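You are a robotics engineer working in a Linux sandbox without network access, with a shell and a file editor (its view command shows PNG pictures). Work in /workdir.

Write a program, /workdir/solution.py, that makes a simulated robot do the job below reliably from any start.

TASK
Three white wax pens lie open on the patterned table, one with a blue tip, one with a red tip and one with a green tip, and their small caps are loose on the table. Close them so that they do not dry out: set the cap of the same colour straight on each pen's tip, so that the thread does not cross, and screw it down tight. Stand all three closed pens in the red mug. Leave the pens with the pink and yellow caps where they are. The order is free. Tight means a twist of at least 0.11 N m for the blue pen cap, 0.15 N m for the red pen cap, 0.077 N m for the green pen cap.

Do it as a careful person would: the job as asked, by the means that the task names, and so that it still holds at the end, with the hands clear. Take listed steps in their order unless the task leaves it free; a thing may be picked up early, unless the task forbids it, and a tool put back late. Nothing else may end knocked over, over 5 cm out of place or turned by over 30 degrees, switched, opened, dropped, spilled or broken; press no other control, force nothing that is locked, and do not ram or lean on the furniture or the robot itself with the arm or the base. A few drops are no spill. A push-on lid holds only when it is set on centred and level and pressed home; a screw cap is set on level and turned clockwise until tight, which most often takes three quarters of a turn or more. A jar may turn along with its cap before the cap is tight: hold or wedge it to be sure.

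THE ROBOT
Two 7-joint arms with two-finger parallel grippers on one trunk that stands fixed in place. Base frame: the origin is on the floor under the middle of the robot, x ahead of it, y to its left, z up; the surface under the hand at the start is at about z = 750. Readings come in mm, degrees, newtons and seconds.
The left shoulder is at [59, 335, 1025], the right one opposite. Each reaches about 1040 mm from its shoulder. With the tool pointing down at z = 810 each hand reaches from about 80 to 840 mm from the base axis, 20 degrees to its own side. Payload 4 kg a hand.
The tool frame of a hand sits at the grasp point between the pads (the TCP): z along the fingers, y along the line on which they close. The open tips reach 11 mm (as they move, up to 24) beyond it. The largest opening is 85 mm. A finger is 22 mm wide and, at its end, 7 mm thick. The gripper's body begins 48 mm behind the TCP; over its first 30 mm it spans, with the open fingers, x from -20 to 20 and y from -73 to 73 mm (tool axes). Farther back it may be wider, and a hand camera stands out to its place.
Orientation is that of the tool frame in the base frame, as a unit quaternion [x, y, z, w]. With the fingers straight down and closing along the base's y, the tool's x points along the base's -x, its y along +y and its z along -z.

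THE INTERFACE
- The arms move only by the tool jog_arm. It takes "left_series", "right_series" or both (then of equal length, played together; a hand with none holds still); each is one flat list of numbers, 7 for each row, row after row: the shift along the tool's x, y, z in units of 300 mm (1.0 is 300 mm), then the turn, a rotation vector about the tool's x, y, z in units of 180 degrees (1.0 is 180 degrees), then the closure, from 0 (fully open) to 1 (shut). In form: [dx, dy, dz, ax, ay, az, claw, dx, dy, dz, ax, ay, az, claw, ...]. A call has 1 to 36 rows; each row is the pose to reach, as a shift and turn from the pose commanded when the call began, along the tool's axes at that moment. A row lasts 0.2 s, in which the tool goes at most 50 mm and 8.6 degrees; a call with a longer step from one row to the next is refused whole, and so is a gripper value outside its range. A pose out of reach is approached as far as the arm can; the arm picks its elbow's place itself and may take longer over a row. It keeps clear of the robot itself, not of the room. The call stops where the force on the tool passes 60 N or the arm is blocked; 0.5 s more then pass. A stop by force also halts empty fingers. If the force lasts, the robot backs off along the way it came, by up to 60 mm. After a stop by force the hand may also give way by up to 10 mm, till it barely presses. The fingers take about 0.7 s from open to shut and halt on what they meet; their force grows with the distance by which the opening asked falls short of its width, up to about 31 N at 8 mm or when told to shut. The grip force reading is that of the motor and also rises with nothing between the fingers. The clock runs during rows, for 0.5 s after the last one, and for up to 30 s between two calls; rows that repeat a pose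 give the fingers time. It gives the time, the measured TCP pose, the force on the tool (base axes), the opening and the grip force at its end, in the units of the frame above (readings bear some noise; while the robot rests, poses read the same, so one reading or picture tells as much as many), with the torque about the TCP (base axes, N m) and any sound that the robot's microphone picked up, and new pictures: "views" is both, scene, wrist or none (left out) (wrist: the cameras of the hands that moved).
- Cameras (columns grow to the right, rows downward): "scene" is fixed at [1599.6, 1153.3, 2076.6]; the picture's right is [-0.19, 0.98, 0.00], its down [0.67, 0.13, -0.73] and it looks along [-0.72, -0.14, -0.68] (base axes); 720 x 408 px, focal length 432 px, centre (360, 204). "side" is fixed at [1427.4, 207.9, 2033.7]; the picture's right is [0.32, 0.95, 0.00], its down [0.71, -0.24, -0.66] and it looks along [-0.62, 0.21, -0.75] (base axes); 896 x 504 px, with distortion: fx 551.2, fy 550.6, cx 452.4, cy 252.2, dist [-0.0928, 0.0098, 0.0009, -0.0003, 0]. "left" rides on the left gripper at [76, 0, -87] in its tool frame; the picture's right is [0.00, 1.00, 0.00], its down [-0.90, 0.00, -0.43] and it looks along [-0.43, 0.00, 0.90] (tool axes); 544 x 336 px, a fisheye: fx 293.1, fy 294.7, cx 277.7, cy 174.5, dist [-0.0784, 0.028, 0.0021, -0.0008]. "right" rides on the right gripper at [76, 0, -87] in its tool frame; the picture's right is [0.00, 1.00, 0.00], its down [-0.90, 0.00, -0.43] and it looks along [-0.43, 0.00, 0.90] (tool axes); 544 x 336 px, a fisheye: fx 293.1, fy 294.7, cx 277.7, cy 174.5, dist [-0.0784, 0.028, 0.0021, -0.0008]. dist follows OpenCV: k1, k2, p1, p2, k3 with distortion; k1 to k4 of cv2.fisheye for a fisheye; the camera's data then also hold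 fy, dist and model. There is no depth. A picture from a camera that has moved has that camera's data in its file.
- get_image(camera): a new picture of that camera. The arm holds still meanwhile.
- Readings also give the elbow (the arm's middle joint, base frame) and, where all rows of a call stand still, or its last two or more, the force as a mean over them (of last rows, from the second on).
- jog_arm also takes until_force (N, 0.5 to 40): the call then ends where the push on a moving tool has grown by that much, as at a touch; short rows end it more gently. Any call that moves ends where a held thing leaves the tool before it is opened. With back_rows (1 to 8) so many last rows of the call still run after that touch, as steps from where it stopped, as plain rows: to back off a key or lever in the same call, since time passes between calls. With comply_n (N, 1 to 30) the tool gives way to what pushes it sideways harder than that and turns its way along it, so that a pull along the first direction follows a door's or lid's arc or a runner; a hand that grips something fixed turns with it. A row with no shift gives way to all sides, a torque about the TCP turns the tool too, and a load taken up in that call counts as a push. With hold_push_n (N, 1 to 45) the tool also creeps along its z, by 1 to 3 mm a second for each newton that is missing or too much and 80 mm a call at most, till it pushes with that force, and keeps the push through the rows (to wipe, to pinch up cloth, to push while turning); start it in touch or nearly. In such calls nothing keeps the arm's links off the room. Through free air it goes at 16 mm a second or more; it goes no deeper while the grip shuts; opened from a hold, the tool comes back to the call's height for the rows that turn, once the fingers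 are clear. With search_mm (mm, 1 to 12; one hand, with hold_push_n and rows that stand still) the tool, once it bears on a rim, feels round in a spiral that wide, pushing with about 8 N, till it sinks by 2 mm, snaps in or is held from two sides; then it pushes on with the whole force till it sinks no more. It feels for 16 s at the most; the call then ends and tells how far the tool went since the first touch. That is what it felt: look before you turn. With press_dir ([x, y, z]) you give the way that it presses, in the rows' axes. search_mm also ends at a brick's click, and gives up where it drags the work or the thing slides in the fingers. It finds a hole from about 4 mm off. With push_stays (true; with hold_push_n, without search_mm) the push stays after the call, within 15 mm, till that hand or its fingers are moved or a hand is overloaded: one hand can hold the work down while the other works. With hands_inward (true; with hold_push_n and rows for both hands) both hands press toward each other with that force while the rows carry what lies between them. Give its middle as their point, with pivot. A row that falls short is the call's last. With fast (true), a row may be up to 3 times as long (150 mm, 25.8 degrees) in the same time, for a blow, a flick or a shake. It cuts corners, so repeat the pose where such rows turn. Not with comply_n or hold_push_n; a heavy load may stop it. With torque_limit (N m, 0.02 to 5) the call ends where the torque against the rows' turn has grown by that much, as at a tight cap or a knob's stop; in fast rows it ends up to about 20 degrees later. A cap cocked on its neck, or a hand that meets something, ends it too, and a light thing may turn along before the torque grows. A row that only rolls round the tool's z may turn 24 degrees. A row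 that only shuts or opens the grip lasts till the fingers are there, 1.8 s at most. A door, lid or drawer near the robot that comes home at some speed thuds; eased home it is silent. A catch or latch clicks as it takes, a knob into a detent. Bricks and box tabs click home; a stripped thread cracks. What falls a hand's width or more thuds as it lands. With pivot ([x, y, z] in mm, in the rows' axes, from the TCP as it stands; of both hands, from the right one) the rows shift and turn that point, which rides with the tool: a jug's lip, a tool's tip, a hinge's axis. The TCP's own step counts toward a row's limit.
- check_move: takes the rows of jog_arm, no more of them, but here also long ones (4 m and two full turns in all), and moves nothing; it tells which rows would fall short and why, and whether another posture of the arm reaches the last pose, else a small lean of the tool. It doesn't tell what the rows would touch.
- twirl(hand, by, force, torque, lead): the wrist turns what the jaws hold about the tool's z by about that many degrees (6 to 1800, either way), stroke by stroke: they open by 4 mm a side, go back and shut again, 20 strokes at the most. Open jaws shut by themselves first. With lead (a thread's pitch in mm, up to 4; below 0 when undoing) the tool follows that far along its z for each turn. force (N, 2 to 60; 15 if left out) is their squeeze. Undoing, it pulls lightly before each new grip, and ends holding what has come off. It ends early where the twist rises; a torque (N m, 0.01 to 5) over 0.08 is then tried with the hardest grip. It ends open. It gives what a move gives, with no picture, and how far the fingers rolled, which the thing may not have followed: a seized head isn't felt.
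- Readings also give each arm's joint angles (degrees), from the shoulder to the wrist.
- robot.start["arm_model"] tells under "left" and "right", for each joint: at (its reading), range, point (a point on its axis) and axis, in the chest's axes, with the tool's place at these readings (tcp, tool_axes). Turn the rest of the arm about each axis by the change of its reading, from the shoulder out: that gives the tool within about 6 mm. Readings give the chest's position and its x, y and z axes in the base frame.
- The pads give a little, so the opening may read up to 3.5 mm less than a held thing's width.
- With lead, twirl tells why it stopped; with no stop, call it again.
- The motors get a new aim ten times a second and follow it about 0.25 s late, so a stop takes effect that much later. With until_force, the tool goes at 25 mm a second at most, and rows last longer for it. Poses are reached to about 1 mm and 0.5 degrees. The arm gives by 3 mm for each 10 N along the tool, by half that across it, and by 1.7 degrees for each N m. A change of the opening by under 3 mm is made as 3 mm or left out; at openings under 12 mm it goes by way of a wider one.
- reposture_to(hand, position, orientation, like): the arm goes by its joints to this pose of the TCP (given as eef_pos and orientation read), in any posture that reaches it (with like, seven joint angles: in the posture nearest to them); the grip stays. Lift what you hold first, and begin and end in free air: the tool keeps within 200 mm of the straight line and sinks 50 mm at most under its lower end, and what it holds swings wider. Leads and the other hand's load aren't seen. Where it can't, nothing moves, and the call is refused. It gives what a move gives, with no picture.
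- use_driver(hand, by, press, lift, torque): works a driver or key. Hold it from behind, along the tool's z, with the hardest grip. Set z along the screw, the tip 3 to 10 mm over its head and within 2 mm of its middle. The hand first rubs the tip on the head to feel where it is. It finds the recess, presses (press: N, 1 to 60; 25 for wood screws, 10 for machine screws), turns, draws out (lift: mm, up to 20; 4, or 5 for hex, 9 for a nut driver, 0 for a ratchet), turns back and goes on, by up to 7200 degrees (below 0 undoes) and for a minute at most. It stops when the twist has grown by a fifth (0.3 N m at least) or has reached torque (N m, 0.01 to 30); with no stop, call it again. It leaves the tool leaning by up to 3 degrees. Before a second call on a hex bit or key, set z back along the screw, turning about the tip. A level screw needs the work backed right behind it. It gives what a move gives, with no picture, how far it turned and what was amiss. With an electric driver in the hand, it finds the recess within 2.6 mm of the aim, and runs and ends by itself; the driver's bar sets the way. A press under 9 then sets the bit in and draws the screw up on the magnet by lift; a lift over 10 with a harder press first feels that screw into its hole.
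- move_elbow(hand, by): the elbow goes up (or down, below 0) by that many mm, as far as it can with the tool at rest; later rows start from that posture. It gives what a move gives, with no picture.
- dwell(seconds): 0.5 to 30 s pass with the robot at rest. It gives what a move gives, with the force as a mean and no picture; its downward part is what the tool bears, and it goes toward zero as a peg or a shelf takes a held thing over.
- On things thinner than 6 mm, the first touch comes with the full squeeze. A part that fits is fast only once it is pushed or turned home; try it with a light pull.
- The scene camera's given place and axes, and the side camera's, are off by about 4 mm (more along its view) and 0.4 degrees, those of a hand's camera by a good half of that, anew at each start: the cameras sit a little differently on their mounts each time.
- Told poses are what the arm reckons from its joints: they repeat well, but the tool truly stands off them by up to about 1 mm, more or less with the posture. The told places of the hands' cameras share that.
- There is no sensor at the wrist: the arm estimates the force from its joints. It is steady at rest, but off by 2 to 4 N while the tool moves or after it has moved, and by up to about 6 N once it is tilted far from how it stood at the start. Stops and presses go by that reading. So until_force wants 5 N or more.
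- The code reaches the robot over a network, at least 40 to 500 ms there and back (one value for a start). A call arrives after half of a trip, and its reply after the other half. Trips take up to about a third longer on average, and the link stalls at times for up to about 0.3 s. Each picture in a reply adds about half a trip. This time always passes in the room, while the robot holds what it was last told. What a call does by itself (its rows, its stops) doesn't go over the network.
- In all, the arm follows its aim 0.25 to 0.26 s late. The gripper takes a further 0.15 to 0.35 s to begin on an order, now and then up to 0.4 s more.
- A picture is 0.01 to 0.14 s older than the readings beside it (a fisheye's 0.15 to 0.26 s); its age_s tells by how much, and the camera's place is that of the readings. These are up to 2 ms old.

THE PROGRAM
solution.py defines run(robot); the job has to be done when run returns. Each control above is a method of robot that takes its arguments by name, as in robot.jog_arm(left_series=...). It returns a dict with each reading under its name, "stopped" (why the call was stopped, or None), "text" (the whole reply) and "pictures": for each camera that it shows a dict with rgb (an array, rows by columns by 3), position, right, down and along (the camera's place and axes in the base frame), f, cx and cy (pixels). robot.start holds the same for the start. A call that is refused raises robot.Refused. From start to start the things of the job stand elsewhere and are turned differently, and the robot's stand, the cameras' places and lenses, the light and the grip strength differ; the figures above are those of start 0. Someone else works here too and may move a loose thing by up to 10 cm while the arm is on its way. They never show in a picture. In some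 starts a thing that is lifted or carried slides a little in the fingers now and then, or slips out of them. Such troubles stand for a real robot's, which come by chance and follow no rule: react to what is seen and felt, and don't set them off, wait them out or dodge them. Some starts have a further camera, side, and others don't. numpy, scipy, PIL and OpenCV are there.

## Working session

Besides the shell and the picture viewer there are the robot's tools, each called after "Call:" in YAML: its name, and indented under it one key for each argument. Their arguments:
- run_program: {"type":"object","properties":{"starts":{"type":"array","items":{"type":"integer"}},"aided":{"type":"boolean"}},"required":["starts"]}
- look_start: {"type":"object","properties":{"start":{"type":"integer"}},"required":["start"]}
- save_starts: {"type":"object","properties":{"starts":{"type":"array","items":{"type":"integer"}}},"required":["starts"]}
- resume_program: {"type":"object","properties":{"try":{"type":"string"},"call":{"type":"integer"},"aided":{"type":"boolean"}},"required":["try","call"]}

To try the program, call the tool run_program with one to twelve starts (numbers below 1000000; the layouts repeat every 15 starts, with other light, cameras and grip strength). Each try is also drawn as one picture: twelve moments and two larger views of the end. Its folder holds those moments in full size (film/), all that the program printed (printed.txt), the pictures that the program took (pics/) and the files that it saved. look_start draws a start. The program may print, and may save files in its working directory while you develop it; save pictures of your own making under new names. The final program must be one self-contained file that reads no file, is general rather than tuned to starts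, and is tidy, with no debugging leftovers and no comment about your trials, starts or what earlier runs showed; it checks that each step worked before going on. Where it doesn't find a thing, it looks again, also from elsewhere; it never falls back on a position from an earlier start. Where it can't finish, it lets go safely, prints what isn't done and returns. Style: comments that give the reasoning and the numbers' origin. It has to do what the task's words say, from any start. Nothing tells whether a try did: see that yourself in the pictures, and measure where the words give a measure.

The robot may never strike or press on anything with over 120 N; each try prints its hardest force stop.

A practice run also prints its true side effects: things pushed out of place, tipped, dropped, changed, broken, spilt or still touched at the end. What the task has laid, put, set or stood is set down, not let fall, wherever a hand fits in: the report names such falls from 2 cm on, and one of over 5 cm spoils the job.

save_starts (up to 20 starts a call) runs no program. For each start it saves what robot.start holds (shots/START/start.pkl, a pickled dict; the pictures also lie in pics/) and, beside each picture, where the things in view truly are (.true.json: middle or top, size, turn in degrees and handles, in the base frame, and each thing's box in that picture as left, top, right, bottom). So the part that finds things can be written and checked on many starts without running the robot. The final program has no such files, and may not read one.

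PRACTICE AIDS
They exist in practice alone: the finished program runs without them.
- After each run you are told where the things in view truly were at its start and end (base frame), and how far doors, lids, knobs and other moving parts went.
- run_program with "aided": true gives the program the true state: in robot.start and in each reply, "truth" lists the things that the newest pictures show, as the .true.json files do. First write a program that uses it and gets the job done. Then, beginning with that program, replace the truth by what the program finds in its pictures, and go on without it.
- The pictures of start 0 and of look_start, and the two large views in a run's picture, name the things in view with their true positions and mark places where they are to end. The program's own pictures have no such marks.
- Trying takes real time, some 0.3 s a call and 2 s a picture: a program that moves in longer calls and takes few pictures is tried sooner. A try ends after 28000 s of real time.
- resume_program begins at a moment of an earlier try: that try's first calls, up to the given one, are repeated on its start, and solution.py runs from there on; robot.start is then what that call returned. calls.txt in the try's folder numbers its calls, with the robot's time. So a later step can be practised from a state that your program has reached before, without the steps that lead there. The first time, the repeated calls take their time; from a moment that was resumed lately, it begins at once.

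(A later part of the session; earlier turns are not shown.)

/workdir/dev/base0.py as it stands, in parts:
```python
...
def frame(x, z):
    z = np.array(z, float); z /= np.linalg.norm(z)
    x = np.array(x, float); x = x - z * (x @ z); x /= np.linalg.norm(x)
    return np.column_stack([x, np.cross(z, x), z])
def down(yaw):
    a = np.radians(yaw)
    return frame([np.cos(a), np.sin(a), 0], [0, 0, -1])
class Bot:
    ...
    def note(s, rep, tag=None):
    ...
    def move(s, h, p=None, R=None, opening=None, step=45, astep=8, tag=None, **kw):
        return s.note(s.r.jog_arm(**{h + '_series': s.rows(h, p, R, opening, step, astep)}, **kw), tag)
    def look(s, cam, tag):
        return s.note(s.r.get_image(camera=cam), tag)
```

View /workdir/v/a.png

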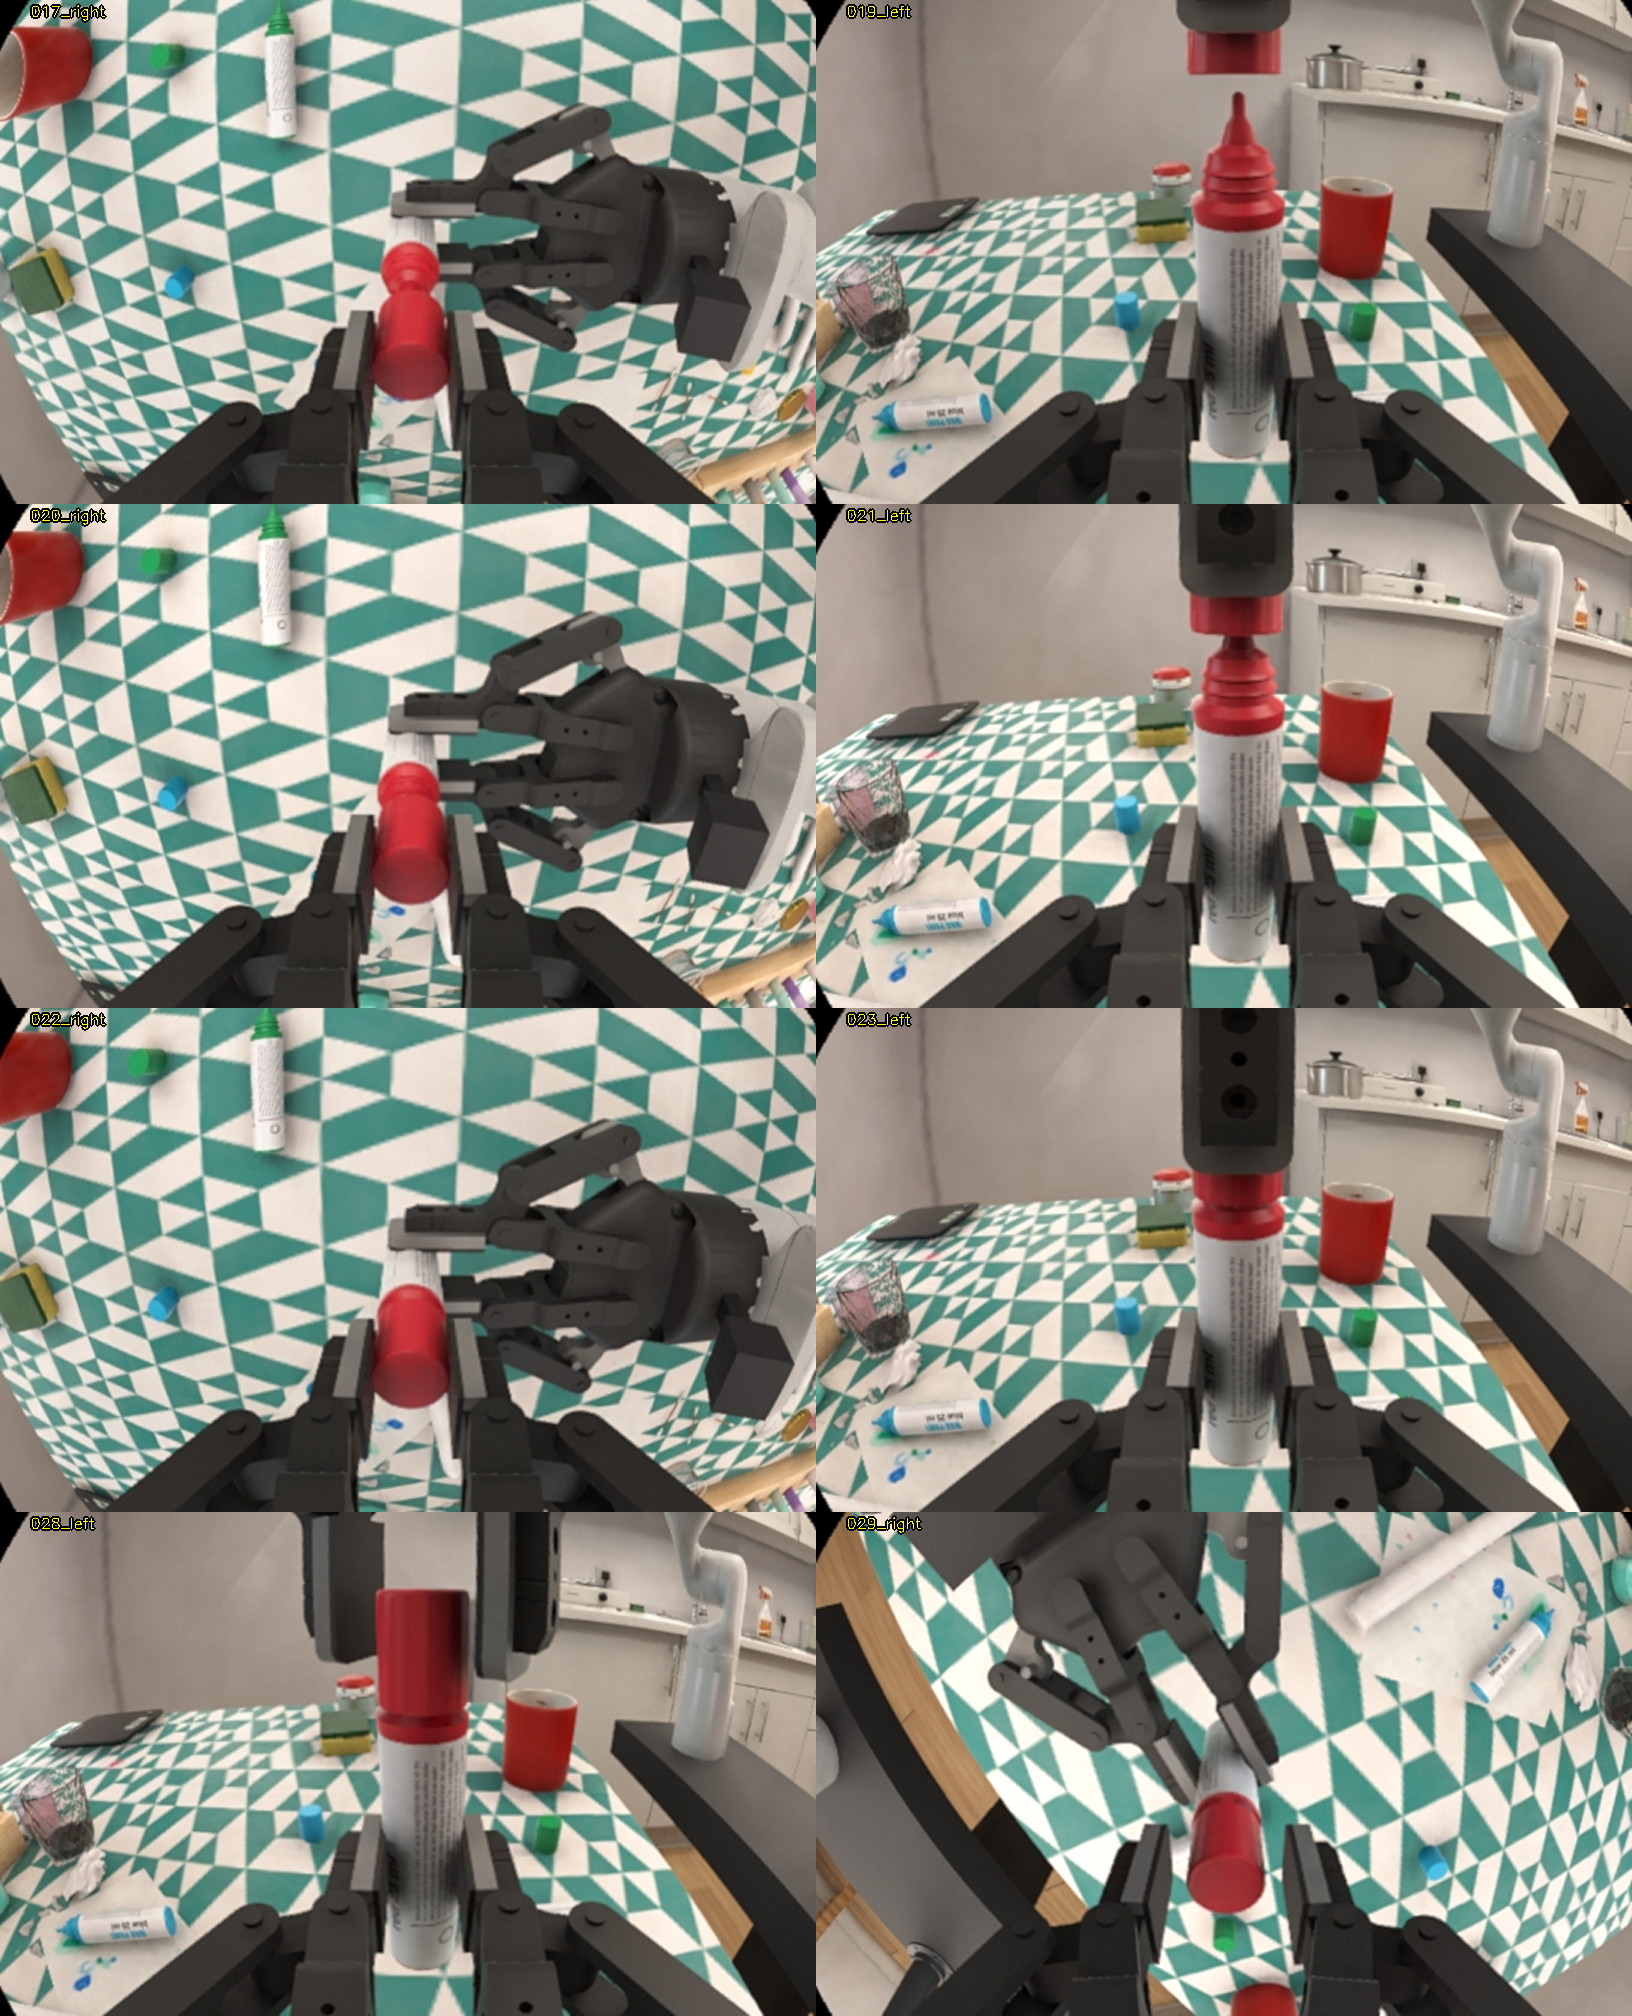

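```bash
cd /workdir/dev; cat > e3.py <<'E'
def run(robot):
    b = Bot(robot)
    def show(tag, rep):
        b.note(rep)
        p, c = b.truth.get('red wax pen', {}), b.truth.get('red pen cap', {})
        extra = [l for l in rep['text'].split('\n') if not l.startswith(('left_', 'right_', 'chest', 't:', 'right joints'))]
        print(tag, 'Mz L/R', rep['left_moment'][2], rep['right_moment'][2], 'F', rep['left_wrist_force'], rep['right_wrist_force'], 'z', rep['left_eef_pos'][2], rep['right_eef_pos'][2],
              'pen', p.get('centre'), p.get('yaw'), p.get('tilt'), 'cap', c.get('centre'), c.get('yaw'), c.get('tilt'), extra)
    tot = 0
    for a in [20] * 6 + [10] * 3 + [5] * 14 + [10] * 7:
        tot += a
        show(tot, robot.jog_arm(right_series=[0, 0, 3 * a / 360 / 300, 0, 0, a / 180, 1], left_series=[0, 0, 0, 0, 0, 0, 1], views='wrist'))
    show('dwell', robot.dwell(seconds=1))
    show('open', robot.jog_arm(right_series=[0, 0, 0, 0, 0, 0, 0.6] * 4, views='wrist'))
    show('dwell', robot.dwell(seconds=1))
E
cat base0.py e3.py > ../solution.py
```

```text
(no output)
```

Call:
resume_program:
  try: "003_start0"
  call: 20
  aided: true

```text
start 0: the program ran to its end; ended at 63 s after 33 calls; force stops 0; side effects: pen red is still touched; picture: runs/004_start0/film.png
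truly, at the start (base frame, mm): blue wax pen middle [749.0, 63.0, 761.0], turned 110.0 degrees; mug top [388.0, -206.0, 757.0], turned -106.0 degrees; drying block middle [31.0, 2060.0, 823.0], turned 151.0 degrees; red wax pen middle [435.0, 230.0, 761.0], turned -90.0 degrees; green wax pen middle [435.0, 30.0, 761.0], turned -90.0 degrees; mug middle [383.0, -223.0, 797.0], turned -106.0 degrees; sponge middle [620.0, -320.0, 766.0]; green pen cap middle [410.0, -70.0, 764.0], turned -90.0 degrees; red pen cap middle [410.0, 130.0, 764.0], turned -90.0 degrees; blue pen cap middle [615.0, -90.0, 764.0], turned -90.0 degrees; dial middle [620.0, -450.0, 798.0], turned to 0.0 degrees (shut 0.0, open 355.0); plain candle middle [729.0, 158.0, 761.0], turned 101.0 degrees; kitchen timer middle [620.0, -450.0, 767.0], turned -90.0 degrees; stained paper towel middle [728.0, 87.0, 750.0], its own corners [[846.0, 75.0, 750.0], [688.0, 198.0, 750.0], [611.0, 99.0, 750.0], [769.0, -24.0, 750.0]], 100% lying open; pink wax pen middle [660.0, 500.0, 761.0], turned 84.0 degrees; gold palette middle [831.0, 245.0, 756.0], turned -90.0 degrees
truly, at the end (base frame, mm): blue wax pen middle [749.0, 63.0, 761.0], turned 110.0 degrees; mug top [388.0, -206.0, 757.0], turned -106.0 degrees; drying block middle [31.0, 2060.0, 823.0], turned 151.0 degrees; red wax pen middle [520.0, 130.0, 904.0], turned 14.0 degrees; green wax pen middle [435.0, 30.0, 761.0], turned -90.0 degrees; red pen cap middle [520.0, 130.0, 949.0], turned 88.0 degrees; plain candle middle [729.0, 158.0, 761.0], turned 101.0 degrees; stained paper towel middle [728.0, 87.0, 750.0], its own corners [[846.0, 75.0, 750.0], [688.0, 198.0, 750.0], [611.0, 99.0, 750.0], [769.0, -24.0, 750.0]], 100% lying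 open; green pen cap middle [410.0, -70.0, 764.0], turned -90.0 degrees; blue pen cap middle [615.0, -90.0, 764.0], turned -90.0 degrees; napkin scrap middle [825.0, 102.0, 750.0], its own corners [[811.0, 105.0, 750.0], [832.0, 89.0, 750.0], [839.0, 98.0, 750.0], [818.0, 115.0, 750.0]], 100% lying open; gold palette middle [831.0, 245.0, 756.0], turned -90.0 degrees; crumpled tissue middle [823.0, 10.0, 757.0]; napkin scrap middle [842.0, 41.0, 750.0], its own corners [[828.0, 46.0, 750.0], [848.0, 28.0, 750.0], [856.0, 37.0, 750.0], [836.0, 55.0, 750.0]], 100% lying open; napkin scrap middle [850.0, 58.0, 750.0], its own corners [[839.0, 58.0, 750.0], [850.0, 48.0, 750.0], [860.0, 58.0, 750.0], [849.0, 69.0, 750.0]], 100% lying open; napkin scrap middle [855.0, 83.0, 750.0], its own corners [[839.0, 83.0, 750.0], [857.0, 67.0, 750.0], [871.0, 83.0, 750.0], [854.0, 99.0, 750.0]], 100% lying open
truly, parts that move: dial turns from 0 (shut) to 355 (open) degrees: 0 at the start, 0 to 0 on the way, 0 at the end
/R -0.03 0.18 F [-1.0, 0.5, -3.3] [-2.3, -3.2, 5.7] z 889.2 966.6 pen [520.0, 130.0, 903.0] 14.0 0 cap [520.0, 130.0, 948.0] 88.0 0 ["left joints allow a turn about the tool's z of: [100.0, -340.0]"]
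215 Mz L/R 0.05 0.06 F [-1.3, 0.2, -3.4] [0.3, -2.7, 6.9] z 889.4 966.5 pen [520.0, 130.0, 904.0] 14.0 0 cap [520.0, 130.0, 949.0] 88.0 0 ["left joints allow a turn about the tool's z of: [100.0, -340.0]"]
220 Mz L/R 0.11 0.15 F [-2.6, -0.9, -1.4] [-0.3, -1.1, 4.0] z 889.6 966.6 pen [520.0, 130.0, 904.0] 14.0 1 cap [520.0, 130.0, 949.0] 88.0 0 ["left joints allow a turn about the tool's z of: [100.0, -340.0]"]
230 Mz L/R -0.14 0.09 F [-0.3, 1.0, -1.8] [-1.5, -3.0, 5.0] z 889.1 965.8 pen [520.0, 130.0, 903.0] 14.0 1 cap [520.0, 130.0, 948.0] 87.0 0 ["left joints allow a turn about the tool's z of: [100.0, -340.0]"]
240 Mz L/R 0.02 0.1 F [-0.6, 1.8, -2.4] [-2.3, -3.3, 3.6] z 889.3 965.7 pen [520.0, 130.0, 904.0] 14.0 1 cap [520.0, 131.0, 949.0] 88.0 1 ["left joints allow a turn about the tool's z of: [100.0, -340.0]"]
250 Mz L/R -0.06 0.28 F [-1.0, 1.6, -2.2] [-1.6, -4.4, 3.7] z 889.5 965.8 pen [520.0, 130.0, 904.0] 14.0 1 cap [520.0, 131.0, 949.0] 87.0 1 ["left joints allow a turn about the tool's z of: [100.0, -340.0]"]
260 Mz L/R 0.16 0.15 F [-1.4, -0.1, -1.4] [-1.8, -2.1, 4.6] z 889.6 965.6 pen [520.0, 130.0, 904.0] 13.0 1 cap [520.0, 131.0, 949.0] 87.0 1 ["left joints allow a turn about the tool's z of: [100.0, -340.0]"]
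270 Mz L/R 0.23 0.17 F [-1.6, -1.3, -1.1] [-1.4, -1.3, 5.3] z 889.4 965.1 pen [520.0, 130.0, 904.0] 13.0 1 cap [520.0, 130.0, 949.0] 87.0 1 ["left joints allow a turn about the tool's z of: [100.0, -340.0]"]
280 Mz L/R 0.05 0.39 F [-1.3, -1.5, -1.3] [-1.8, -1.4, 3.8] z 889.2 965.0 pen [520.0, 129.0, 904.0] 13.0 1 cap [520.0, 130.0, 949.0] 86.0 1 ["left joints allow a turn about the tool's z of: [100.0, -340.0]"]
290 Mz L/R 0.06 0.09 F [-1.3, -0.6, -0.9] [-1.5, -1.8, 5.1] z 889.1 964.6 pen [520.0, 130.0, 904.0] 13.0 1 cap [520.0, 130.0, 949.0] 87.0 1 ["left joints allow a turn about the tool's z of: [100.0, -340.0]"]
dwell Mz L/R 0.05 0.09 F [-1.4, -0.8, -1.0] [-1.2, -1.4, 4.8] z 889.2 964.7 pen [520.0, 130.0, 904.0] 13.0 1 cap [520.0, 130.0, 949.0] 87.0 1 []
open Mz L/R 0.25 -0.09 F [-2.2, -0.7, 2.5] [0.3, -1.2, 0.3] z 890.3 962.5 pen [520.0, 130.0, 904.0] 14.0 1 cap [520.0, 130.0, 949.0] 88.0 1 []
dwell Mz L/R 0.24 -0.09 F [-2.2, -1.2, 2.8] [0.2, -1.0, 0.3] z 890.3 962.5 pen [520.0, 130.0, 904.0] 14.0 1 cap [520.0, 130.0, 949.0] 88.0 1 []
```

```bash
cd /workdir/runs; cat $(ls -d 004*)/printed.txt
```

```text
20 Mz L/R 0.22 0.09 F [-1.8, 0.2, -3.7] [-0.3, -2.2, 8.3] z 888.5 968.3 pen [520.0, 130.0, 903.0] 16.0 0 cap [520.0, 130.0, 949.0] -110.0 0 ["left joints allow a turn about the tool's z of: [100.0, -340.0]"]
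40 Mz L/R 0.19 -0.15 F [-1.2, 0.4, -3.7] [-2.4, -3.2, 6.5] z 888.5 968.1 pen [520.0, 130.0, 903.0] 16.0 0 cap [520.0, 130.0, 949.0] -130.0 0 ["left joints allow a turn about the tool's z of: [100.0, -340.0]"]
60 Mz L/R 0.21 -0.1 F [-0.9, 1.0, -3.7] [-2.8, -2.8, 5.8] z 888.4 968.0 pen [520.0, 130.0, 903.0] 16.0 0 cap [520.0, 130.0, 949.0] -149.0 0 ["left joints allow a turn about the tool's z of: [100.0, -340.0]"]
80 Mz L/R 0.16 -0.14 F [-0.7, 0.3, -3.2] [-0.5, -3.8, 5.9] z 888.7 968.1 pen [520.0, 130.0, 903.0] 16.0 0 cap [520.0, 130.0, 949.0] -170.0 0 ["left joints allow a turn about the tool's z of: [100.0, -340.0]"]
100 Mz L/R 0.2 -0.17 F [-0.6, 1.2, -3.4] [-2.4, -2.8, 6.8] z 889.0 968.3 pen [520.0, 130.0, 903.0] 16.0 0 cap [521.0, 130.0, 949.0] 171.0 0 ["left joints allow a turn about the tool's z of: [100.0, -340.0]"]
120 Mz L/R 0.26 -0.12 F [-0.7, 0.0, -3.5] [-2.1, -3.9, 5.5] z 888.8 968.0 pen [521.0, 130.0, 903.0] 16.0 0 cap [521.0, 130.0, 949.0] 150.0 0 ["left joints allow a turn about the tool's z of: [100.0, -340.0]"]
130 Mz L/R 0.18 -0.11 F [-0.4, 0.0, -3.5] [-2.2, -3.3, 7.4] z 888.6 967.7 pen [520.0, 130.0, 903.0] 16.0 0 cap [521.0, 130.0, 948.0] 140.0 0 ["left joints allow a turn about the tool's z of: [100.0, -340.0]"]
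140 Mz L/R 0.28 -0.32 F [-1.0, -0.4, -3.5] [-1.5, -2.0, 7.1] z 888.6 967.4 pen [520.0, 130.0, 903.0] 16.0 0 cap [520.0, 130.0, 948.0] 131.0 0 ["left joints allow a turn about the tool's z of: [100.0, -340.0]"]
150 Mz L/R 0.16 0.01 F [-0.4, 0.2, -3.7] [-2.3, -2.2, 8.0] z 888.5 967.2 pen [520.0, 130.0, 903.0] 16.0 0 cap [521.0, 130.0, 948.0] 120.0 0 ["left joints allow a turn about the tool's z of: [100.0, -340.0]"]
155 Mz L/R 0.15 -0.17 F [-0.5, 0.0, -4.0] [-2.7, -3.1, 7.9] z 888.6 967.2 pen [520.0, 130.0, 903.0] 16.0 0 cap [521.0, 130.0, 948.0] 116.0 0 ["left joints allow a turn about the tool's z of: [100.0, -340.0]"]
160 Mz L/R -0.07 0.02 F [0.1, 0.0, -3.5] [-1.5, -2.4, 7.2] z 888.7 967.3 pen [520.0, 129.0, 903.0] 16.0 0 cap [521.0, 129.0, 948.0] 111.0 0 ["left joints allow a turn about the tool's z of: [100.0, -340.0]"]
165 Mz L/R 0.02 0.14 F [-0.1, -0.6, -4.7] [-0.9, -2.6, 8.2] z 888.8 967.3 pen [520.0, 130.0, 903.0] 15.0 0 cap [521.0, 130.0, 948.0] 106.0 0 ["left joints allow a turn about the tool's z of: [100.0, -340.0]"]
170 Mz L/R -0.05 0.06 F [0.2, -0.4, -4.9] [-2.6, -1.9, 8.0] z 888.7 967.2 pen [520.0, 130.0, 903.0] 15.0 0 cap [520.0, 130.0, 948.0] 101.0 0 ["left joints allow a turn about the tool's z of: [100.0, -340.0]"]
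175 Mz L/R -0.06 0.21 F [0.0, -1.3, -4.3] [-1.3, -2.1, 8.3] z 888.7 967.1 pen [520.0, 130.0, 903.0] 15.0 0 cap [520.0, 130.0, 948.0] 99.0 0 ["left joints allow a turn about the tool's z of: [100.0, -340.0]"]
180 Mz L/R 0.13 0.1 F [-1.5, 0.9, -3.7] [0.1, -2.2, 7.3] z 889.0 967.3 pen [520.0, 130.0, 903.0] 15.0 0 cap [520.0, 130.0, 948.0] 99.0 1 ["left joints allow a turn about the tool's z of: [100.0, -340.0]"]
185 Mz L/R -0.15 0.07 F [-1.0, 0.0, -3.6] [0.0, -2.1, 6.4] z 888.7 966.9 pen [520.0, 130.0, 903.0] 15.0 0 cap [520.0, 130.0, 948.0] 97.0 0 ["left joints allow a turn about the tool's z of: [100.0, -340.0]"]
190 Mz L/R -0.11 0.11 F [-2.0, 0.7, -3.4] [0.2, -4.3, 7.5] z 888.5 966.7 pen [520.0, 129.0, 903.0] 15.0 0 cap [520.0, 129.0, 948.0] 93.0 0 ["left joints allow a turn about the tool's z of: [100.0, -340.0]"]
195 Mz L/R 0.03 0.2 F [-2.0, 0.4, -2.7] [-1.0, -4.8, 6.6] z 888.9 967.1 pen [520.0, 130.0, 903.0] 15.0 0 cap [520.0, 130.0, 948.0] 89.0 0 ["left joints allow a turn about the tool's z of: [100.0, -340.0]"]
200 Mz L/R -0.25 0.3 F [-1.2, 0.7, -1.4] [-0.3, -4.0, 4.7] z 888.9 966.9 pen [520.0, 130.0, 903.0] 14.0 0 cap [520.0, 130.0, 948.0] 88.0 0 ["left joints allow a turn about the tool's z of: [100.0, -340.0]"]
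205 Mz L/R -0.07 0.14 F [-1.6, 1.0, -2.9] [-1.3, -3.7, 5.0] z 889.2 966.9 pen [520.0, 130.0, 903.0] 14.0 1 cap [520.0, 130.0, 948.0] 88.0 0 ["left joints allow a turn about the tool's z of: [100.0, -340.0]"]
210 Mz L/R -0.03 0.18 F [-1.0, 0.5, -3.3] [-2.3, -3.2, 5.7] z 889.2 966.6 pen [520.0, 130.0, 903.0] 14.0 0 cap [520.0, 130.0, 948.0] 88.0 0 ["left joints allow a turn about the tool's z of: [100.0, -340.0]"]
215 Mz L/R 0.05 0.06 F [-1.3, 0.2, -3.4] [0.3, -2.7, 6.9] z 889.4 966.5 pen [520.0, 130.0, 904.0] 14.0 0 cap [520.0, 130.0, 949.0] 88.0 0 ["left joints allow a turn about the tool's z of: [100.0, -340.0]"]
220 Mz L/R 0.11 0.15 F [-2.6, -0.9, -1.4] [-0.3, -1.1, 4.0] z 889.6 966.6 pen [520.0, 130.0, 904.0] 14.0 1 cap [520.0, 130.0, 949.0] 88.0 0 ["left joints allow a turn about the tool's z of: [100.0, -340.0]"]
230 Mz L/R -0.14 0.09 F [-0.3, 1.0, -1.8] [-1.5, -3.0, 5.0] z 889.1 965.8 pen [520.0, 130.0, 903.0] 14.0 1 cap [520.0, 130.0, 948.0] 87.0 0 ["left joints allow a turn about the tool's z of: [100.0, -340.0]"]
240 Mz L/R 0.02 0.1 F [-0.6, 1.8, -2.4] [-2.3, -3.3, 3.6] z 889.3 965.7 pen [520.0, 130.0, 904.0] 14.0 1 cap [520.0, 131.0, 949.0] 88.0 1 ["left joints allow a turn about the tool's z of: [100.0, -340.0]"]
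250 Mz L/R -0.06 0.28 F [-1.0, 1.6, -2.2] [-1.6, -4.4, 3.7] z 889.5 965.8 pen [520.0, 130.0, 904.0] 14.0 1 cap [520.0, 131.0, 949.0] 87.0 1 ["left joints allow a turn about the tool's z of: [100.0, -340.0]"]
260 Mz L/R 0.16 0.15 F [-1.4, -0.1, -1.4] [-1.8, -2.1, 4.6] z 889.6 965.6 pen [520.0, 130.0, 904.0] 13.0 1 cap [520.0, 131.0, 949.0] 87.0 1 ["left joints allow a turn about the tool's z of: [100.0, -340.0]"]
270 Mz L/R 0.23 0.17 F [-1.6, -1.3, -1.1] [-1.4, -1.3, 5.3] z 889.4 965.1 pen [520.0, 130.0, 904.0] 13.0 1 cap [520.0, 130.0, 949.0] 87.0 1 ["left joints allow a turn about the tool's z of: [100.0, -340.0]"]
280 Mz L/R 0.05 0.39 F [-1.3, -1.5, -1.3] [-1.8, -1.4, 3.8] z 889.2 965.0 pen [520.0, 129.0, 904.0] 13.0 1 cap [520.0, 130.0, 949.0] 86.0 1 ["left joints allow a turn about the tool's z of: [100.0, -340.0]"]
290 Mz L/R 0.06 0.09 F [-1.3, -0.6, -0.9] [-1.5, -1.8, 5.1] z 889.1 964.6 pen [520.0, 130.0, 904.0] 13.0 1 cap [520.0, 130.0, 949.0] 87.0 1 ["left joints allow a turn about the tool's z of: [100.0, -340.0]"]
dwell Mz L/R 0.05 0.09 F [-1.4, -0.8, -1.0] [-1.2, -1.4, 4.8] z 889.2 964.7 pen [520.0, 130.0, 904.0] 13.0 1 cap [520.0, 130.0, 949.0] 87.0 1 []
open Mz L/R 0.25 -0.09 F [-2.2, -0.7, 2.5] [0.3, -1.2, 0.3] z 890.3 962.5 pen [520.0, 130.0, 904.0] 14.0 1 cap [520.0, 130.0, 949.0] 88.0 1 []
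dwell Mz L/R 0.24 -0.09 F [-2.2, -1.2, 2.8] [0.2, -1.0, 0.3] z 890.3 962.5 pen [520.0, 130.0, 904.0] 14.0 1 cap [520.0, 130.0, 949.0] 88.0 1 []
```

```bash
cd /workdir/dev; cat >> base0.py <<'E'
    def show(s, col, tag, rep):
        s.note(rep)
        p, c = s.truth.get(col + ' wax pen', {}), s.truth.get(col + ' pen cap', {})
        extra = [l for l in rep['text'].split('\n') if not l.startswith(('left_', 'right_', 'chest', 't:', 'right joints', 'left joints'))]
        L = s.last
        print(tag, 'Mz L/R', L['left_moment'][2], L['right_moment'][2], 'F', L['left_wrist_force'], L['right_wrist_force'], 'z', L['left_eef_pos'][2], L['right_eef_pos'][2], 'op', L['left_opening'], L['right_opening'],
              'pen', p.get('centre'), p.get('yaw'), p.get('tilt'), 'cap', c.get('centre'), c.get('yaw'), c.get('tilt'), extra)
        return rep
E
cat > e4.py <<'E'
def run(robot):
    b = Bot(robot); col = 'green'
    pen = np.array(b.truth[col + ' wax pen']['centre']); cap = np.array(b.truth[col + ' pen cap']['centre'])
    g = pen + [15, 0, 0]
    b.move('left', [g[0], g[1], 850], down(180), opening=55, views='wrist')
    b.move('left', [g[0], g[1], 776], down(180), step=15)
    b.move('left', opening=0)
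    b.move('left', [g[0], g[1], 880])
    b.move('left', [520, 330, 890], down(270))
    H = frame([0, 0, 1], [0, -1, 0])
    b.move('left', [520, 300, 890], H)
    b.move('right', [cap[0], cap[1], 900], down(180), opening=50, views='wrist')
    b.move('right', [cap[0], cap[1], 783], down(180), step=25)
    b.move('right', opening=0)
    b.move('right', [cap[0], cap[1], 850])
    b.move('right', [520, 130, 1010])
    b.move('left', np.array([520, 130, 890]) - 15 * H[:, 2], H)
    b.move('left', np.array([520, 130, 890]) - 15 * H[:, 2], H)
    b.move('right', [520, 130, 998], down(180), views='wrist')
    b.look('left', 'above left')
    b.move('right', [520, 130, 975])
    b.show(col, 'touch', b.move('right', [520, 130, 962], step=1.5, until_force=6, views='wrist'))
    tot = 0
    for a in [20] * 7 + [4] * 16:
        tot += a
        r1 = b.show(col, tot, robot.jog_arm(right_series=[0, 0, 0, 0, 0, a / 180, 1] * 4))
        r2 = b.show(col, '   open', robot.jog_arm(right_series=[0, 0, 0, 0, 0, 0, 0.65] * 5, views='wrist'))
        print('      TORQUE %.2f %.2f' % (r2['left_moment'][2] - r1['left_moment'][2], r1['right_moment'][2] - r2['right_moment'][2]))
        robot.jog_arm(right_series=[0, 0, 0, 0, 0, 0, 1] * 2)
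    for a in [20] * 4:
        tot += a
        b.show(col, tot, robot.jog_arm(right_series=[0, 0, 0, 0, 0, a / 180, 1] * 2, views='wrist'))
    b.look('left', 'end left')
E
cat base0.py e4.py > ../solution.py
```

```text
(no output)
```

Call:
run_program:
  starts: [0]
  aided: true

```text
start 0: the program ran to its end; ended at 144 s after 91 calls; force stops 0; side effects: pen green is still touched; pen green/cap is still touched; picture: runs/005_start0/film.png
truly, at the start (base frame, mm): blue wax pen middle [749.0, 63.0, 761.0], turned 110.0 degrees; mug top [388.0, -206.0, 757.0], turned -106.0 degrees; drying block middle [31.0, 2060.0, 823.0], turned 151.0 degrees; red wax pen middle [435.0, 230.0, 761.0], turned -90.0 degrees; green wax pen middle [435.0, 30.0, 761.0], turned -90.0 degrees; mug middle [383.0, -223.0, 797.0], turned -106.0 degrees; sponge middle [620.0, -320.0, 766.0]; green pen cap middle [410.0, -70.0, 764.0], turned -90.0 degrees; red pen cap middle [410.0, 130.0, 764.0], turned -90.0 degrees; blue pen cap middle [615.0, -90.0, 764.0], turned -90.0 degrees; dial middle [620.0, -450.0, 798.0], turned to 0.0 degrees (shut 0.0, open 355.0); plain candle middle [729.0, 158.0, 761.0], turned 101.0 degrees; kitchen timer middle [620.0, -450.0, 767.0], turned -90.0 degrees; stained paper towel middle [728.0, 87.0, 750.0], its own corners [[846.0, 75.0, 750.0], [688.0, 198.0, 750.0], [611.0, 99.0, 750.0], [769.0, -24.0, 750.0]], 100% lying open; pink wax pen middle [660.0, 500.0, 761.0], turned 84.0 degrees; gold palette middle [831.0, 245.0, 756.0], turned -90.0 degrees
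truly, at the end (base frame, mm): blue wax pen middle [749.0, 63.0, 761.0], turned 110.0 degrees; mug top [388.0, -206.0, 757.0], turned -106.0 degrees; drying block middle [31.0, 2060.0, 823.0], turned 151.0 degrees; red wax pen middle [435.0, 230.0, 761.0], turned -90.0 degrees; green wax pen middle [520.0, 129.0, 902.0], turned 13.0 degrees; green pen cap middle [520.0, 128.0, 947.0], turned 21.0 degrees; red pen cap middle [410.0, 130.0, 764.0], turned -90.0 degrees; plain candle middle [729.0, 158.0, 761.0], turned 101.0 degrees; stained paper towel middle [728.0, 87.0, 750.0], its own corners [[846.0, 75.0, 750.0], [688.0, 198.0, 750.0], [611.0, 99.0, 750.0], [769.0, -24.0, 750.0]], 100% lying open; blue pen cap middle [615.0, -90.0, 764.0], turned -90.0 degrees; napkin scrap middle [825.0, 102.0, 750.0], its own corners [[811.0, 105.0, 750.0], [832.0, 89.0, 750.0], [839.0, 98.0, 750.0], [818.0, 115.0, 750.0]], 100% lying open; gold palette middle [831.0, 245.0, 756.0], turned -90.0 degrees; crumpled tissue middle [823.0, 10.0, 757.0]; napkin scrap middle [842.0, 41.0, 750.0], its own corners [[828.0, 46.0, 750.0], [848.0, 28.0, 750.0], [856.0, 37.0, 750.0], [836.0, 55.0, 750.0]], 100% lying open; napkin scrap middle [850.0, 58.0, 750.0], its own corners [[839.0, 58.0, 750.0], [850.0, 48.0, 750.0], [860.0, 58.0, 750.0], [849.0, 69.0, 750.0]], 100% lying open; napkin scrap middle [855.0, 83.0, 750.0], its own corners [[839.0, 83.0, 750.0], [857.0, 67.0, 750.0], [871.0, 83.0, 750.0], [854.0, 99.0, 750.0]], 100% lying open
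truly, parts that move: dial turns from 0 (shut) to 355 (open) degrees: 0 at the start, 0 to 0 on the way, 0 at the end
L/R 0.06 -0.14 F [-0.9, -0.9, 3.5] [-0.7, -0.4, 0.3] z 887.4 977.2 op 21.6 30.0 pen [521.0, 129.0, 903.0] 15.0 1 cap [522.0, 129.0, 948.0] 79.0 1 []
      TORQUE -0.16 -0.11
188 Mz L/R 0.1 -0.19 F [-1.7, 0.5, 2.5] [-0.1, -2.4, -0.4] z 887.3 977.2 op 21.6 22.3 pen [521.0, 130.0, 902.0] 15.0 0 cap [522.0, 130.0, 948.0] 75.0 0 []
   open Mz L/R 0.11 -0.16 F [-1.9, -0.5, 3.4] [0.1, -1.6, -0.7] z 887.3 977.5 op 21.6 30.0 pen [521.0, 129.0, 903.0] 15.0 1 cap [522.0, 129.0, 948.0] 75.0 1 []
      TORQUE 0.01 -0.03
192 Mz L/R 0.28 -0.13 F [-2.7, 0.7, 2.0] [0.1, -3.4, 0.5] z 887.4 976.8 op 21.6 22.3 pen [521.0, 130.0, 902.0] 15.0 1 cap [522.0, 130.0, 948.0] 72.0 1 []
   open Mz L/R 0.23 -0.13 F [-2.2, -1.8, 2.9] [-0.5, -0.5, 0.4] z 887.5 976.8 op 21.6 30.0 pen [521.0, 129.0, 903.0] 15.0 1 cap [522.0, 129.0, 948.0] 72.0 1 []
      TORQUE -0.05 0.00
196 Mz L/R 0.11 -0.26 F [-1.6, 0.4, 3.0] [0.1, -2.7, 0.7] z 887.3 977.0 op 21.6 22.3 pen [521.0, 130.0, 902.0] 15.0 0 cap [522.0, 130.0, 948.0] 68.0 1 []
   open Mz L/R 0.28 -0.08 F [-2.2, -1.8, 3.6] [0.8, -0.7, 0.8] z 887.5 977.0 op 21.6 30.0 pen [521.0, 129.0, 903.0] 15.0 1 cap [522.0, 129.0, 948.0] 68.0 1 []
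      TORQUE 0.17 -0.18
200 Mz L/R 0.02 -0.06 F [-0.7, 0.1, 1.6] [0.0, -1.4, -0.1] z 887.3 977.2 op 21.6 22.3 pen [521.0, 130.0, 902.0] 15.0 1 cap [522.0, 129.0, 948.0] 64.0 1 []
   open Mz L/R 0.05 -0.12 F [-1.1, -1.3, 2.1] [-0.1, -0.8, -0.5] z 887.6 977.2 op 21.6 30.0 pen [521.0, 129.0, 903.0] 15.0 1 cap [522.0, 129.0, 948.0] 64.0 1 []
      TORQUE 0.03 0.06
204 Mz L/R 0.16 -0.04 F [0.3, -0.1, 2.1] [-0.5, -1.7, 0.6] z 887.4 977.1 op 21.6 22.3 pen [521.0, 130.0, 902.0] 15.0 1 cap [522.0, 129.0, 948.0] 60.0 1 []
   open Mz L/R 0.18 -0.07 F [-1.3, -0.7, 3.3] [0.2, -0.9, -0.2] z 887.6 977.2 op 21.6 30.0 pen [521.0, 129.0, 903.0] 15.0 1 cap [522.0, 129.0, 948.0] 60.0 1 []
      TORQUE 0.02 0.03
224 Mz L/R 0.19 -0.02 F [-1.6, -1.4, 2.1] [-1.5, 0.1, 0.7] z 887.5 977.2 op 21.6 22.3 pen [521.0, 129.0, 903.0] 15.0 1 cap [522.0, 129.0, 948.0] 40.0 1 []
244 Mz L/R -0.01 0.19 F [-2.6, -2.0, 1.8] [-1.3, 0.7, -1.0] z 887.6 977.1 op 21.6 22.3 pen [521.0, 129.0, 903.0] 14.0 1 cap [521.0, 128.0, 948.0] 21.0 1 []
264 Mz L/R -0.2 0.08 F [-4.3, -1.4, 2.7] [2.5, 0.6, 2.0] z 887.7 977.2 op 21.6 22.1 pen [520.0, 128.0, 903.0] 14.0 1 cap [521.0, 128.0, 948.0] 21.0 1 []
284 Mz L/R 0.06 0.11 F [-5.3, -1.4, 1.8] [3.7, 0.3, 0.4] z 887.6 977.3 op 21.6 22.1 pen [520.0, 129.0, 903.0] 13.0 1 cap [520.0, 128.0, 948.0] 21.0 1 []
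## end left taken
```

```bash
cd /workdir/runs; cat $(ls -d 005*)/printed.txt | sed 's/\.0//g'
```

```text
## above left taken
touch Mz L/R 0.14 -0.16 F [-1, -1.7, 0.2] [-0.5, -0.3, 2.1] z 888.3 978 op 21.6 22.3 pen [521, 129, 903] 15 1 cap [520, 131, 959] -90 1 ["stopped in row 6 (right hand): the force on the tool changed by as much as was asked; the commanded pose now lies on the row's line, as far along as the tool got"]
20 Mz L/R 07 -0.23 F [-1.2, -0.6, 0.8] [-1, -0.4, 0.3] z 887.3 976.9 op 21.6 22.3 pen [521, 129, 902] 15 1 cap [519, 131, 958] -110 0 []
   open Mz L/R 08 -0.24 F [-1.4, -0.4, 2.2] [-1.1, -0.6, -0.3] z 887.3 976.9 op 21.6 29.2 pen [521, 129, 903] 15 1 cap [517, 133, 951] -113 26 []
      TORQUE 01 01
40 Mz L/R 0.1 06 F [-2.3, -0.8, 3.1] [0.4, -1.7, -1.2] z 887.3 976.7 op 21.6 22.8 pen [521, 129, 903] 15 1 cap [517, 132, 951] -128 23 []
   open Mz L/R 0.1 06 F [-1.7, -0.6, 3.3] [-0.2, -1.7, -1.2] z 887.3 976.7 op 21.6 29.5 pen [521, 129, 903] 15 1 cap [517, 132, 951] -126 23 []
      TORQUE 00 00
60 Mz L/R 0.13 -0.27 F [-1.9, -0.7, 3.2] [0, -1.6, -0.3] z 887.3 976.7 op 21.6 22.3 pen [521, 129, 903] 15 1 cap [519, 133, 951] -148 22 []
   open Mz L/R 0.16 -0.27 F [-1.9, -0.3, 3.4] [-0.1, -2, -0.1] z 887.3 976.7 op 21.6 29.5 pen [521, 129, 903] 15 1 cap [522, 129, 949] -158 1 []
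      TORQUE 03 00
80 Mz L/R 0.14 02 F [-3.9, -3.3, 3.7] [2, -1.5, 2.1] z 887.6 976.8 op 21.6 22.3 pen [520, 129, 903] 15 1 cap [520, 128, 949] -178 1 []
   open Mz L/R 0.39 07 F [-2.4, -1.4, 3.6] [0, -1.8, 2.3] z 887.5 976.9 op 21.6 30.4 pen [521, 129, 903] 15 1 cap [522, 129, 949] -178 1 []
      TORQUE 0.25 -05
100 Mz L/R 01 05 F [-4.7, -0.5, 3.4] [3.6, -1.4, 1] z 887.4 977 op 21.6 22.3 pen [520, 129, 902] 14 1 cap [520, 128, 949] 162 1 []
   open Mz L/R 07 -0.1 F [-1, -1.6, 2.2] [-0.1, -2.6, 1.1] z 887.5 977 op 21.6 30.4 pen [521, 129, 903] 15 1 cap [521, 129, 949] 162 1 []
      TORQUE 06 0.15
120 Mz L/R 0.4 -04 F [-5.6, -1.2, 3.5] [4.5, -1, -1.4] z 887.5 977.2 op 21.6 22.3 pen [520, 129, 903] 15 1 cap [520, 129, 949] 142 1 []
   open Mz L/R 0.29 -0.1 F [-1.8, -0.6, 2.3] [1.3, -1.6, -1.1] z 887.4 977.3 op 21.6 30.4 pen [521, 129, 903] 15 1 cap [521, 129, 949] 142 1 []
      TORQUE -0.11 06
140 Mz L/R 0.2 -0.13 F [-4.5, 0.1, 3.2] [1.6, -2.2, 0.7] z 887.4 977.2 op 21.6 22.3 pen [520, 130, 903] 15 1 cap [521, 129, 948] 122 1 []
   open Mz L/R 0.27 -0.21 F [-2.1, -1.2, 3.1] [1.1, -2.1, 0.8] z 887.4 976.9 op 21.6 30 pen [521, 129, 903] 15 1 cap [521, 129, 948] 122 1 []
      TORQUE 07 08
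144 Mz L/R 0.35 -08 F [-4.3, 0.5, 2.3] [1.1, -3.8, 0.1] z 887.3 977.1 op 21.6 22.3 pen [520, 130, 903] 15 1 cap [521, 129, 948] 118 1 []
   open Mz L/R 0.12 -08 F [-1.2, -0.6, 2.9] [-0.6, -2.2, -0.6] z 887.4 977.1 op 21.6 30.4 pen [521, 129, 903] 15 1 cap [521, 129, 948] 118 1 []
      TORQUE -0.23 00
148 Mz L/R 0.28 -0.19 F [-4.2, 1, 2.1] [1, -4.1, 0.1] z 887.3 977.3 op 21.6 22.3 pen [520, 130, 902] 15 0 cap [521, 129, 948] 114 0 []
   open Mz L/R 08 -0.1 F [-0.9, -2, 4] [0.6, -2, -0.4] z 887.6 977.2 op 21.6 30 pen [521, 129, 903] 15 1 cap [521, 129, 948] 114 1 []
      TORQUE -0.20 -09
152 Mz L/R 0.4 -03 F [-4.5, 1.9, 2.4] [1.6, -4.8, 1.3] z 887.2 977 op 21.6 22.3 pen [521, 130, 902] 15 1 cap [521, 130, 948] 111 1 []
   open Mz L/R 0.28 0 F [-2, -0.7, 3.6] [0, -1.9, 1] z 887.4 977 op 21.6 30 pen [521, 129, 903] 15 1 cap [521, 129, 948] 111 1 []
      TORQUE -0.12 -03
156 Mz L/R 0.32 -0.19 F [-3.2, 2.1, 2.1] [1.3, -4, 1.5] z 887.1 976.9 op 21.6 22.3 pen [521, 130, 902] 15 0 cap [521, 130, 948] 107 1 []
   open Mz L/R 0.16 -0.16 F [-1.7, -1.6, 4] [-0.9, -1, 2] z 887.4 977 op 21.6 30 pen [521, 129, 903] 15 1 cap [521, 129, 948] 107 1 []
      TORQUE -0.16 -03
160 Mz L/R 06 -0.2 F [-2.4, 3.3, 1.9] [0, -2.9, 0.8] z 887.4 977.2 op 21.6 22.3 pen [521, 130, 902] 15 0 cap [521, 130, 948] 103 0 []
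   open Mz L/R 0.13 -0.12 F [-1.4, 0, 2.5] [0.8, -2.3, -1.1] z 887.4 977.1 op 21.6 30 pen [521, 129, 903] 15 1 cap [521, 129, 948] 103 1 []
      TORQUE 07 -08
164 Mz L/R 08 -09 F [-1.7, 2.7, 1.8] [0.6, -3.6, 0.9] z 887.1 977.1 op 21.6 22.3 pen [521, 130, 902] 15 0 cap [521, 130, 948] 99 0 []
   open Mz L/R 0.16 -0.18 F [-1.5, -0.5, 3.3] [0.4, -1.3, 0.5] z 887.4 977 op 21.6 30 pen [521, 129, 903] 15 1 cap [521, 129, 948] 99 1 []
      TORQUE 08 09
168 Mz L/R 0.34 -09 F [-2.5, 1.6, 3.3] [0.1, -2.1, 1] z 887 976.8 op 21.6 22.3 pen [521, 130, 902] 15 1 cap [521, 130, 948] 95 1 []
   open Mz L/R 0.21 -0.14 F [-1.4, -1.5, 4.1] [0.2, -1.1, 0.3] z 887.3 977.1 op 21.6 30 pen [521, 129, 903] 15 1 cap [521, 129, 948] 95 1 []
      TORQUE -0.13 05
172 Mz L/R 0.24 -04 F [-3.1, 2.5, 2.5] [0.1, -2.4, 0.3] z 887.2 977.3 op 21.6 22.3 pen [521, 130, 903] 15 0 cap [521, 130, 948] 91 0 []
   open Mz L/R 0.32 -0.14 F [-2.3, -1.4, 2.8] [-0.4, -0.7, -0.7] z 887.3 976.8 op 21.6 30 pen [521, 129, 903] 15 1 cap [521, 129, 948] 91 1 []
      TORQUE 08 0.10
176 Mz L/R 0.14 -03 F [-0.7, 1.4, 2.8] [-0.2, -3.8, 1.1] z 887.5 977.1 op 21.6 22.3 pen [521, 130, 903] 15 0 cap [522, 130, 948] 87 0 []
   open Mz L/R 0.26 06 F [-1.8, -1.5, 3.2] [0.4, -1.5, 1.2] z 887.1 976.8 op 21.6 30 pen [521, 129, 903] 15 1 cap [521, 129, 948] 87 1 []
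      TORQUE 0.12 -09
180 Mz L/R 0.32 05 F [-2.2, 2.2, 2.5] [1, -2.7, 2.1] z 887.4 977 op 21.6 22.3 pen [521, 130, 903] 15 0 cap [521, 130, 948] 83 0 []
   open Mz L/R 0.21 -07 F [-2.1, -0.4, 2.3] [-0.1, -1, 0.9] z 887.4 976.8 op 21.6 30 pen [521, 129, 903] 15 1 cap [522, 129, 948] 83 1 []
      TORQUE -0.11 0.12
184 Mz L/R 0.22 -0.25 F [-1.5, 1.9, 3] [-0.3, -3, 1.8] z 887.5 977.2 op 21.6 22.3 pen [521, 130, 903] 15 0 cap [521, 130, 948] 79 0 []
   open Mz L/R 06 -0.14 F [-0.9, -0.9, 3.5] [-0.7, -0.4, 0.3] z 887.4 977.2 op 21.6 30 pen [521, 129, 903] 15 1 cap [522, 129, 948] 79 1 []
      TORQUE -0.16 -0.11
188 Mz L/R 0.1 -0.19 F [-1.7, 0.5, 2.5] [-0.1, -2.4, -0.4] z 887.3 977.2 op 21.6 22.3 pen [521, 130, 902] 15 0 cap [522, 130, 948] 75 0 []
   open Mz L/R 0.11 -0.16 F [-1.9, -0.5, 3.4] [0.1, -1.6, -0.7] z 887.3 977.5 op 21.6 30 pen [521, 129, 903] 15 1 cap [522, 129, 948] 75 1 []
      TORQUE 01 -03
192 Mz L/R 0.28 -0.13 F [-2.7, 0.7, 2] [0.1, -3.4, 0.5] z 887.4 976.8 op 21.6 22.3 pen [521, 130, 902] 15 1 cap [522, 130, 948] 72 1 []
   open Mz L/R 0.23 -0.13 F [-2.2, -1.8, 2.9] [-0.5, -0.5, 0.4] z 887.5 976.8 op 21.6 30 pen [521, 129, 903] 15 1 cap [522, 129, 948] 72 1 []
      TORQUE -05 00
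196 Mz L/R 0.11 -0.26 F [-1.6, 0.4, 3] [0.1, -2.7, 0.7] z 887.3 977 op 21.6 22.3 pen [521, 130, 902] 15 0 cap [522, 130, 948] 68 1 []
   open Mz L/R 0.28 -08 F [-2.2, -1.8, 3.6] [0.8, -0.7, 0.8] z 887.5 977 op 21.6 30 pen [521, 129, 903] 15 1 cap [522, 129, 948] 68 1 []
      TORQUE 0.17 -0.18
200 Mz L/R 02 -06 F [-0.7, 0.1, 1.6] [0, -1.4, -0.1] z 887.3 977.2 op 21.6 22.3 pen [521, 130, 902] 15 1 cap [522, 129, 948] 64 1 []
   open Mz L/R 05 -0.12 F [-1.1, -1.3, 2.1] [-0.1, -0.8, -0.5] z 887.6 977.2 op 21.6 30 pen [521, 129, 903] 15 1 cap [522, 129, 948] 64 1 []
      TORQUE 03 06
204 Mz L/R 0.16 -04 F [0.3, -0.1, 2.1] [-0.5, -1.7, 0.6] z 887.4 977.1 op 21.6 22.3 pen [521, 130, 902] 15 1 cap [522, 129, 948] 60 1 []
   open Mz L/R 0.18 -07 F [-1.3, -0.7, 3.3] [0.2, -0.9, -0.2] z 887.6 977.2 op 21.6 30 pen [521, 129, 903] 15 1 cap [522, 129, 948] 60 1 []
      TORQUE 02 03
224 Mz L/R 0.19 -02 F [-1.6, -1.4, 2.1] [-1.5, 0.1, 0.7] z 887.5 977.2 op 21.6 22.3 pen [521, 129, 903] 15 1 cap [522, 129, 948] 40 1 []
244 Mz L/R -01 0.19 F [-2.6, -2, 1.8] [-1.3, 0.7, -1] z 887.6 977.1 op 21.6 22.3 pen [521, 129, 903] 14 1 cap [521, 128, 948] 21 1 []
264 Mz L/R -0.2 08 F [-4.3, -1.4, 2.7] [2.5, 0.6, 2] z 887.7 977.2 op 21.6 22.1 pen [520, 128, 903] 14 1 cap [521, 128, 948] 21 1 []
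284 Mz L/R 06 0.11 F [-5.3, -1.4, 1.8] [3.7, 0.3, 0.4] z 887.6 977.3 op 21.6 22.1 pen [520, 129, 903] 13 1 cap [520, 128, 948] 21 1 []
## end left taken
```

```bash
cd /workdir/dev; cat > e5.py <<'E'
def run(robot):
    b = Bot(robot); col = 'red'
    b.show(col, 'turn', robot.jog_arm(right_series=sum([[0, 0, 0, 0, 0, a / 180, 1] for a in range(20, 101, 20)], []), views='wrist'))
    for tq in [0.05, 0.08, 0.1, 0.12, 0.15, 0.15, 0.18, 0.2, 0.2, 0.25, 0.3, 0.35, 0.45, 0.7]:
        b.show(col, tq, robot.twirl(hand='right', by=120, force=30, torque=tq, lead=3))
        b.note(robot.get_image(camera='left'))
        print('     -> rel', b.truth['red pen cap']['yaw'] - b.truth['red wax pen']['yaw'], b.truth['red wax pen']['yaw'], b.last['t'], b.last['right_joint angles'], b.last['right_orientation'])
E
cat base0.py e5.py > ../solution.py
```

```text
(no output)
```

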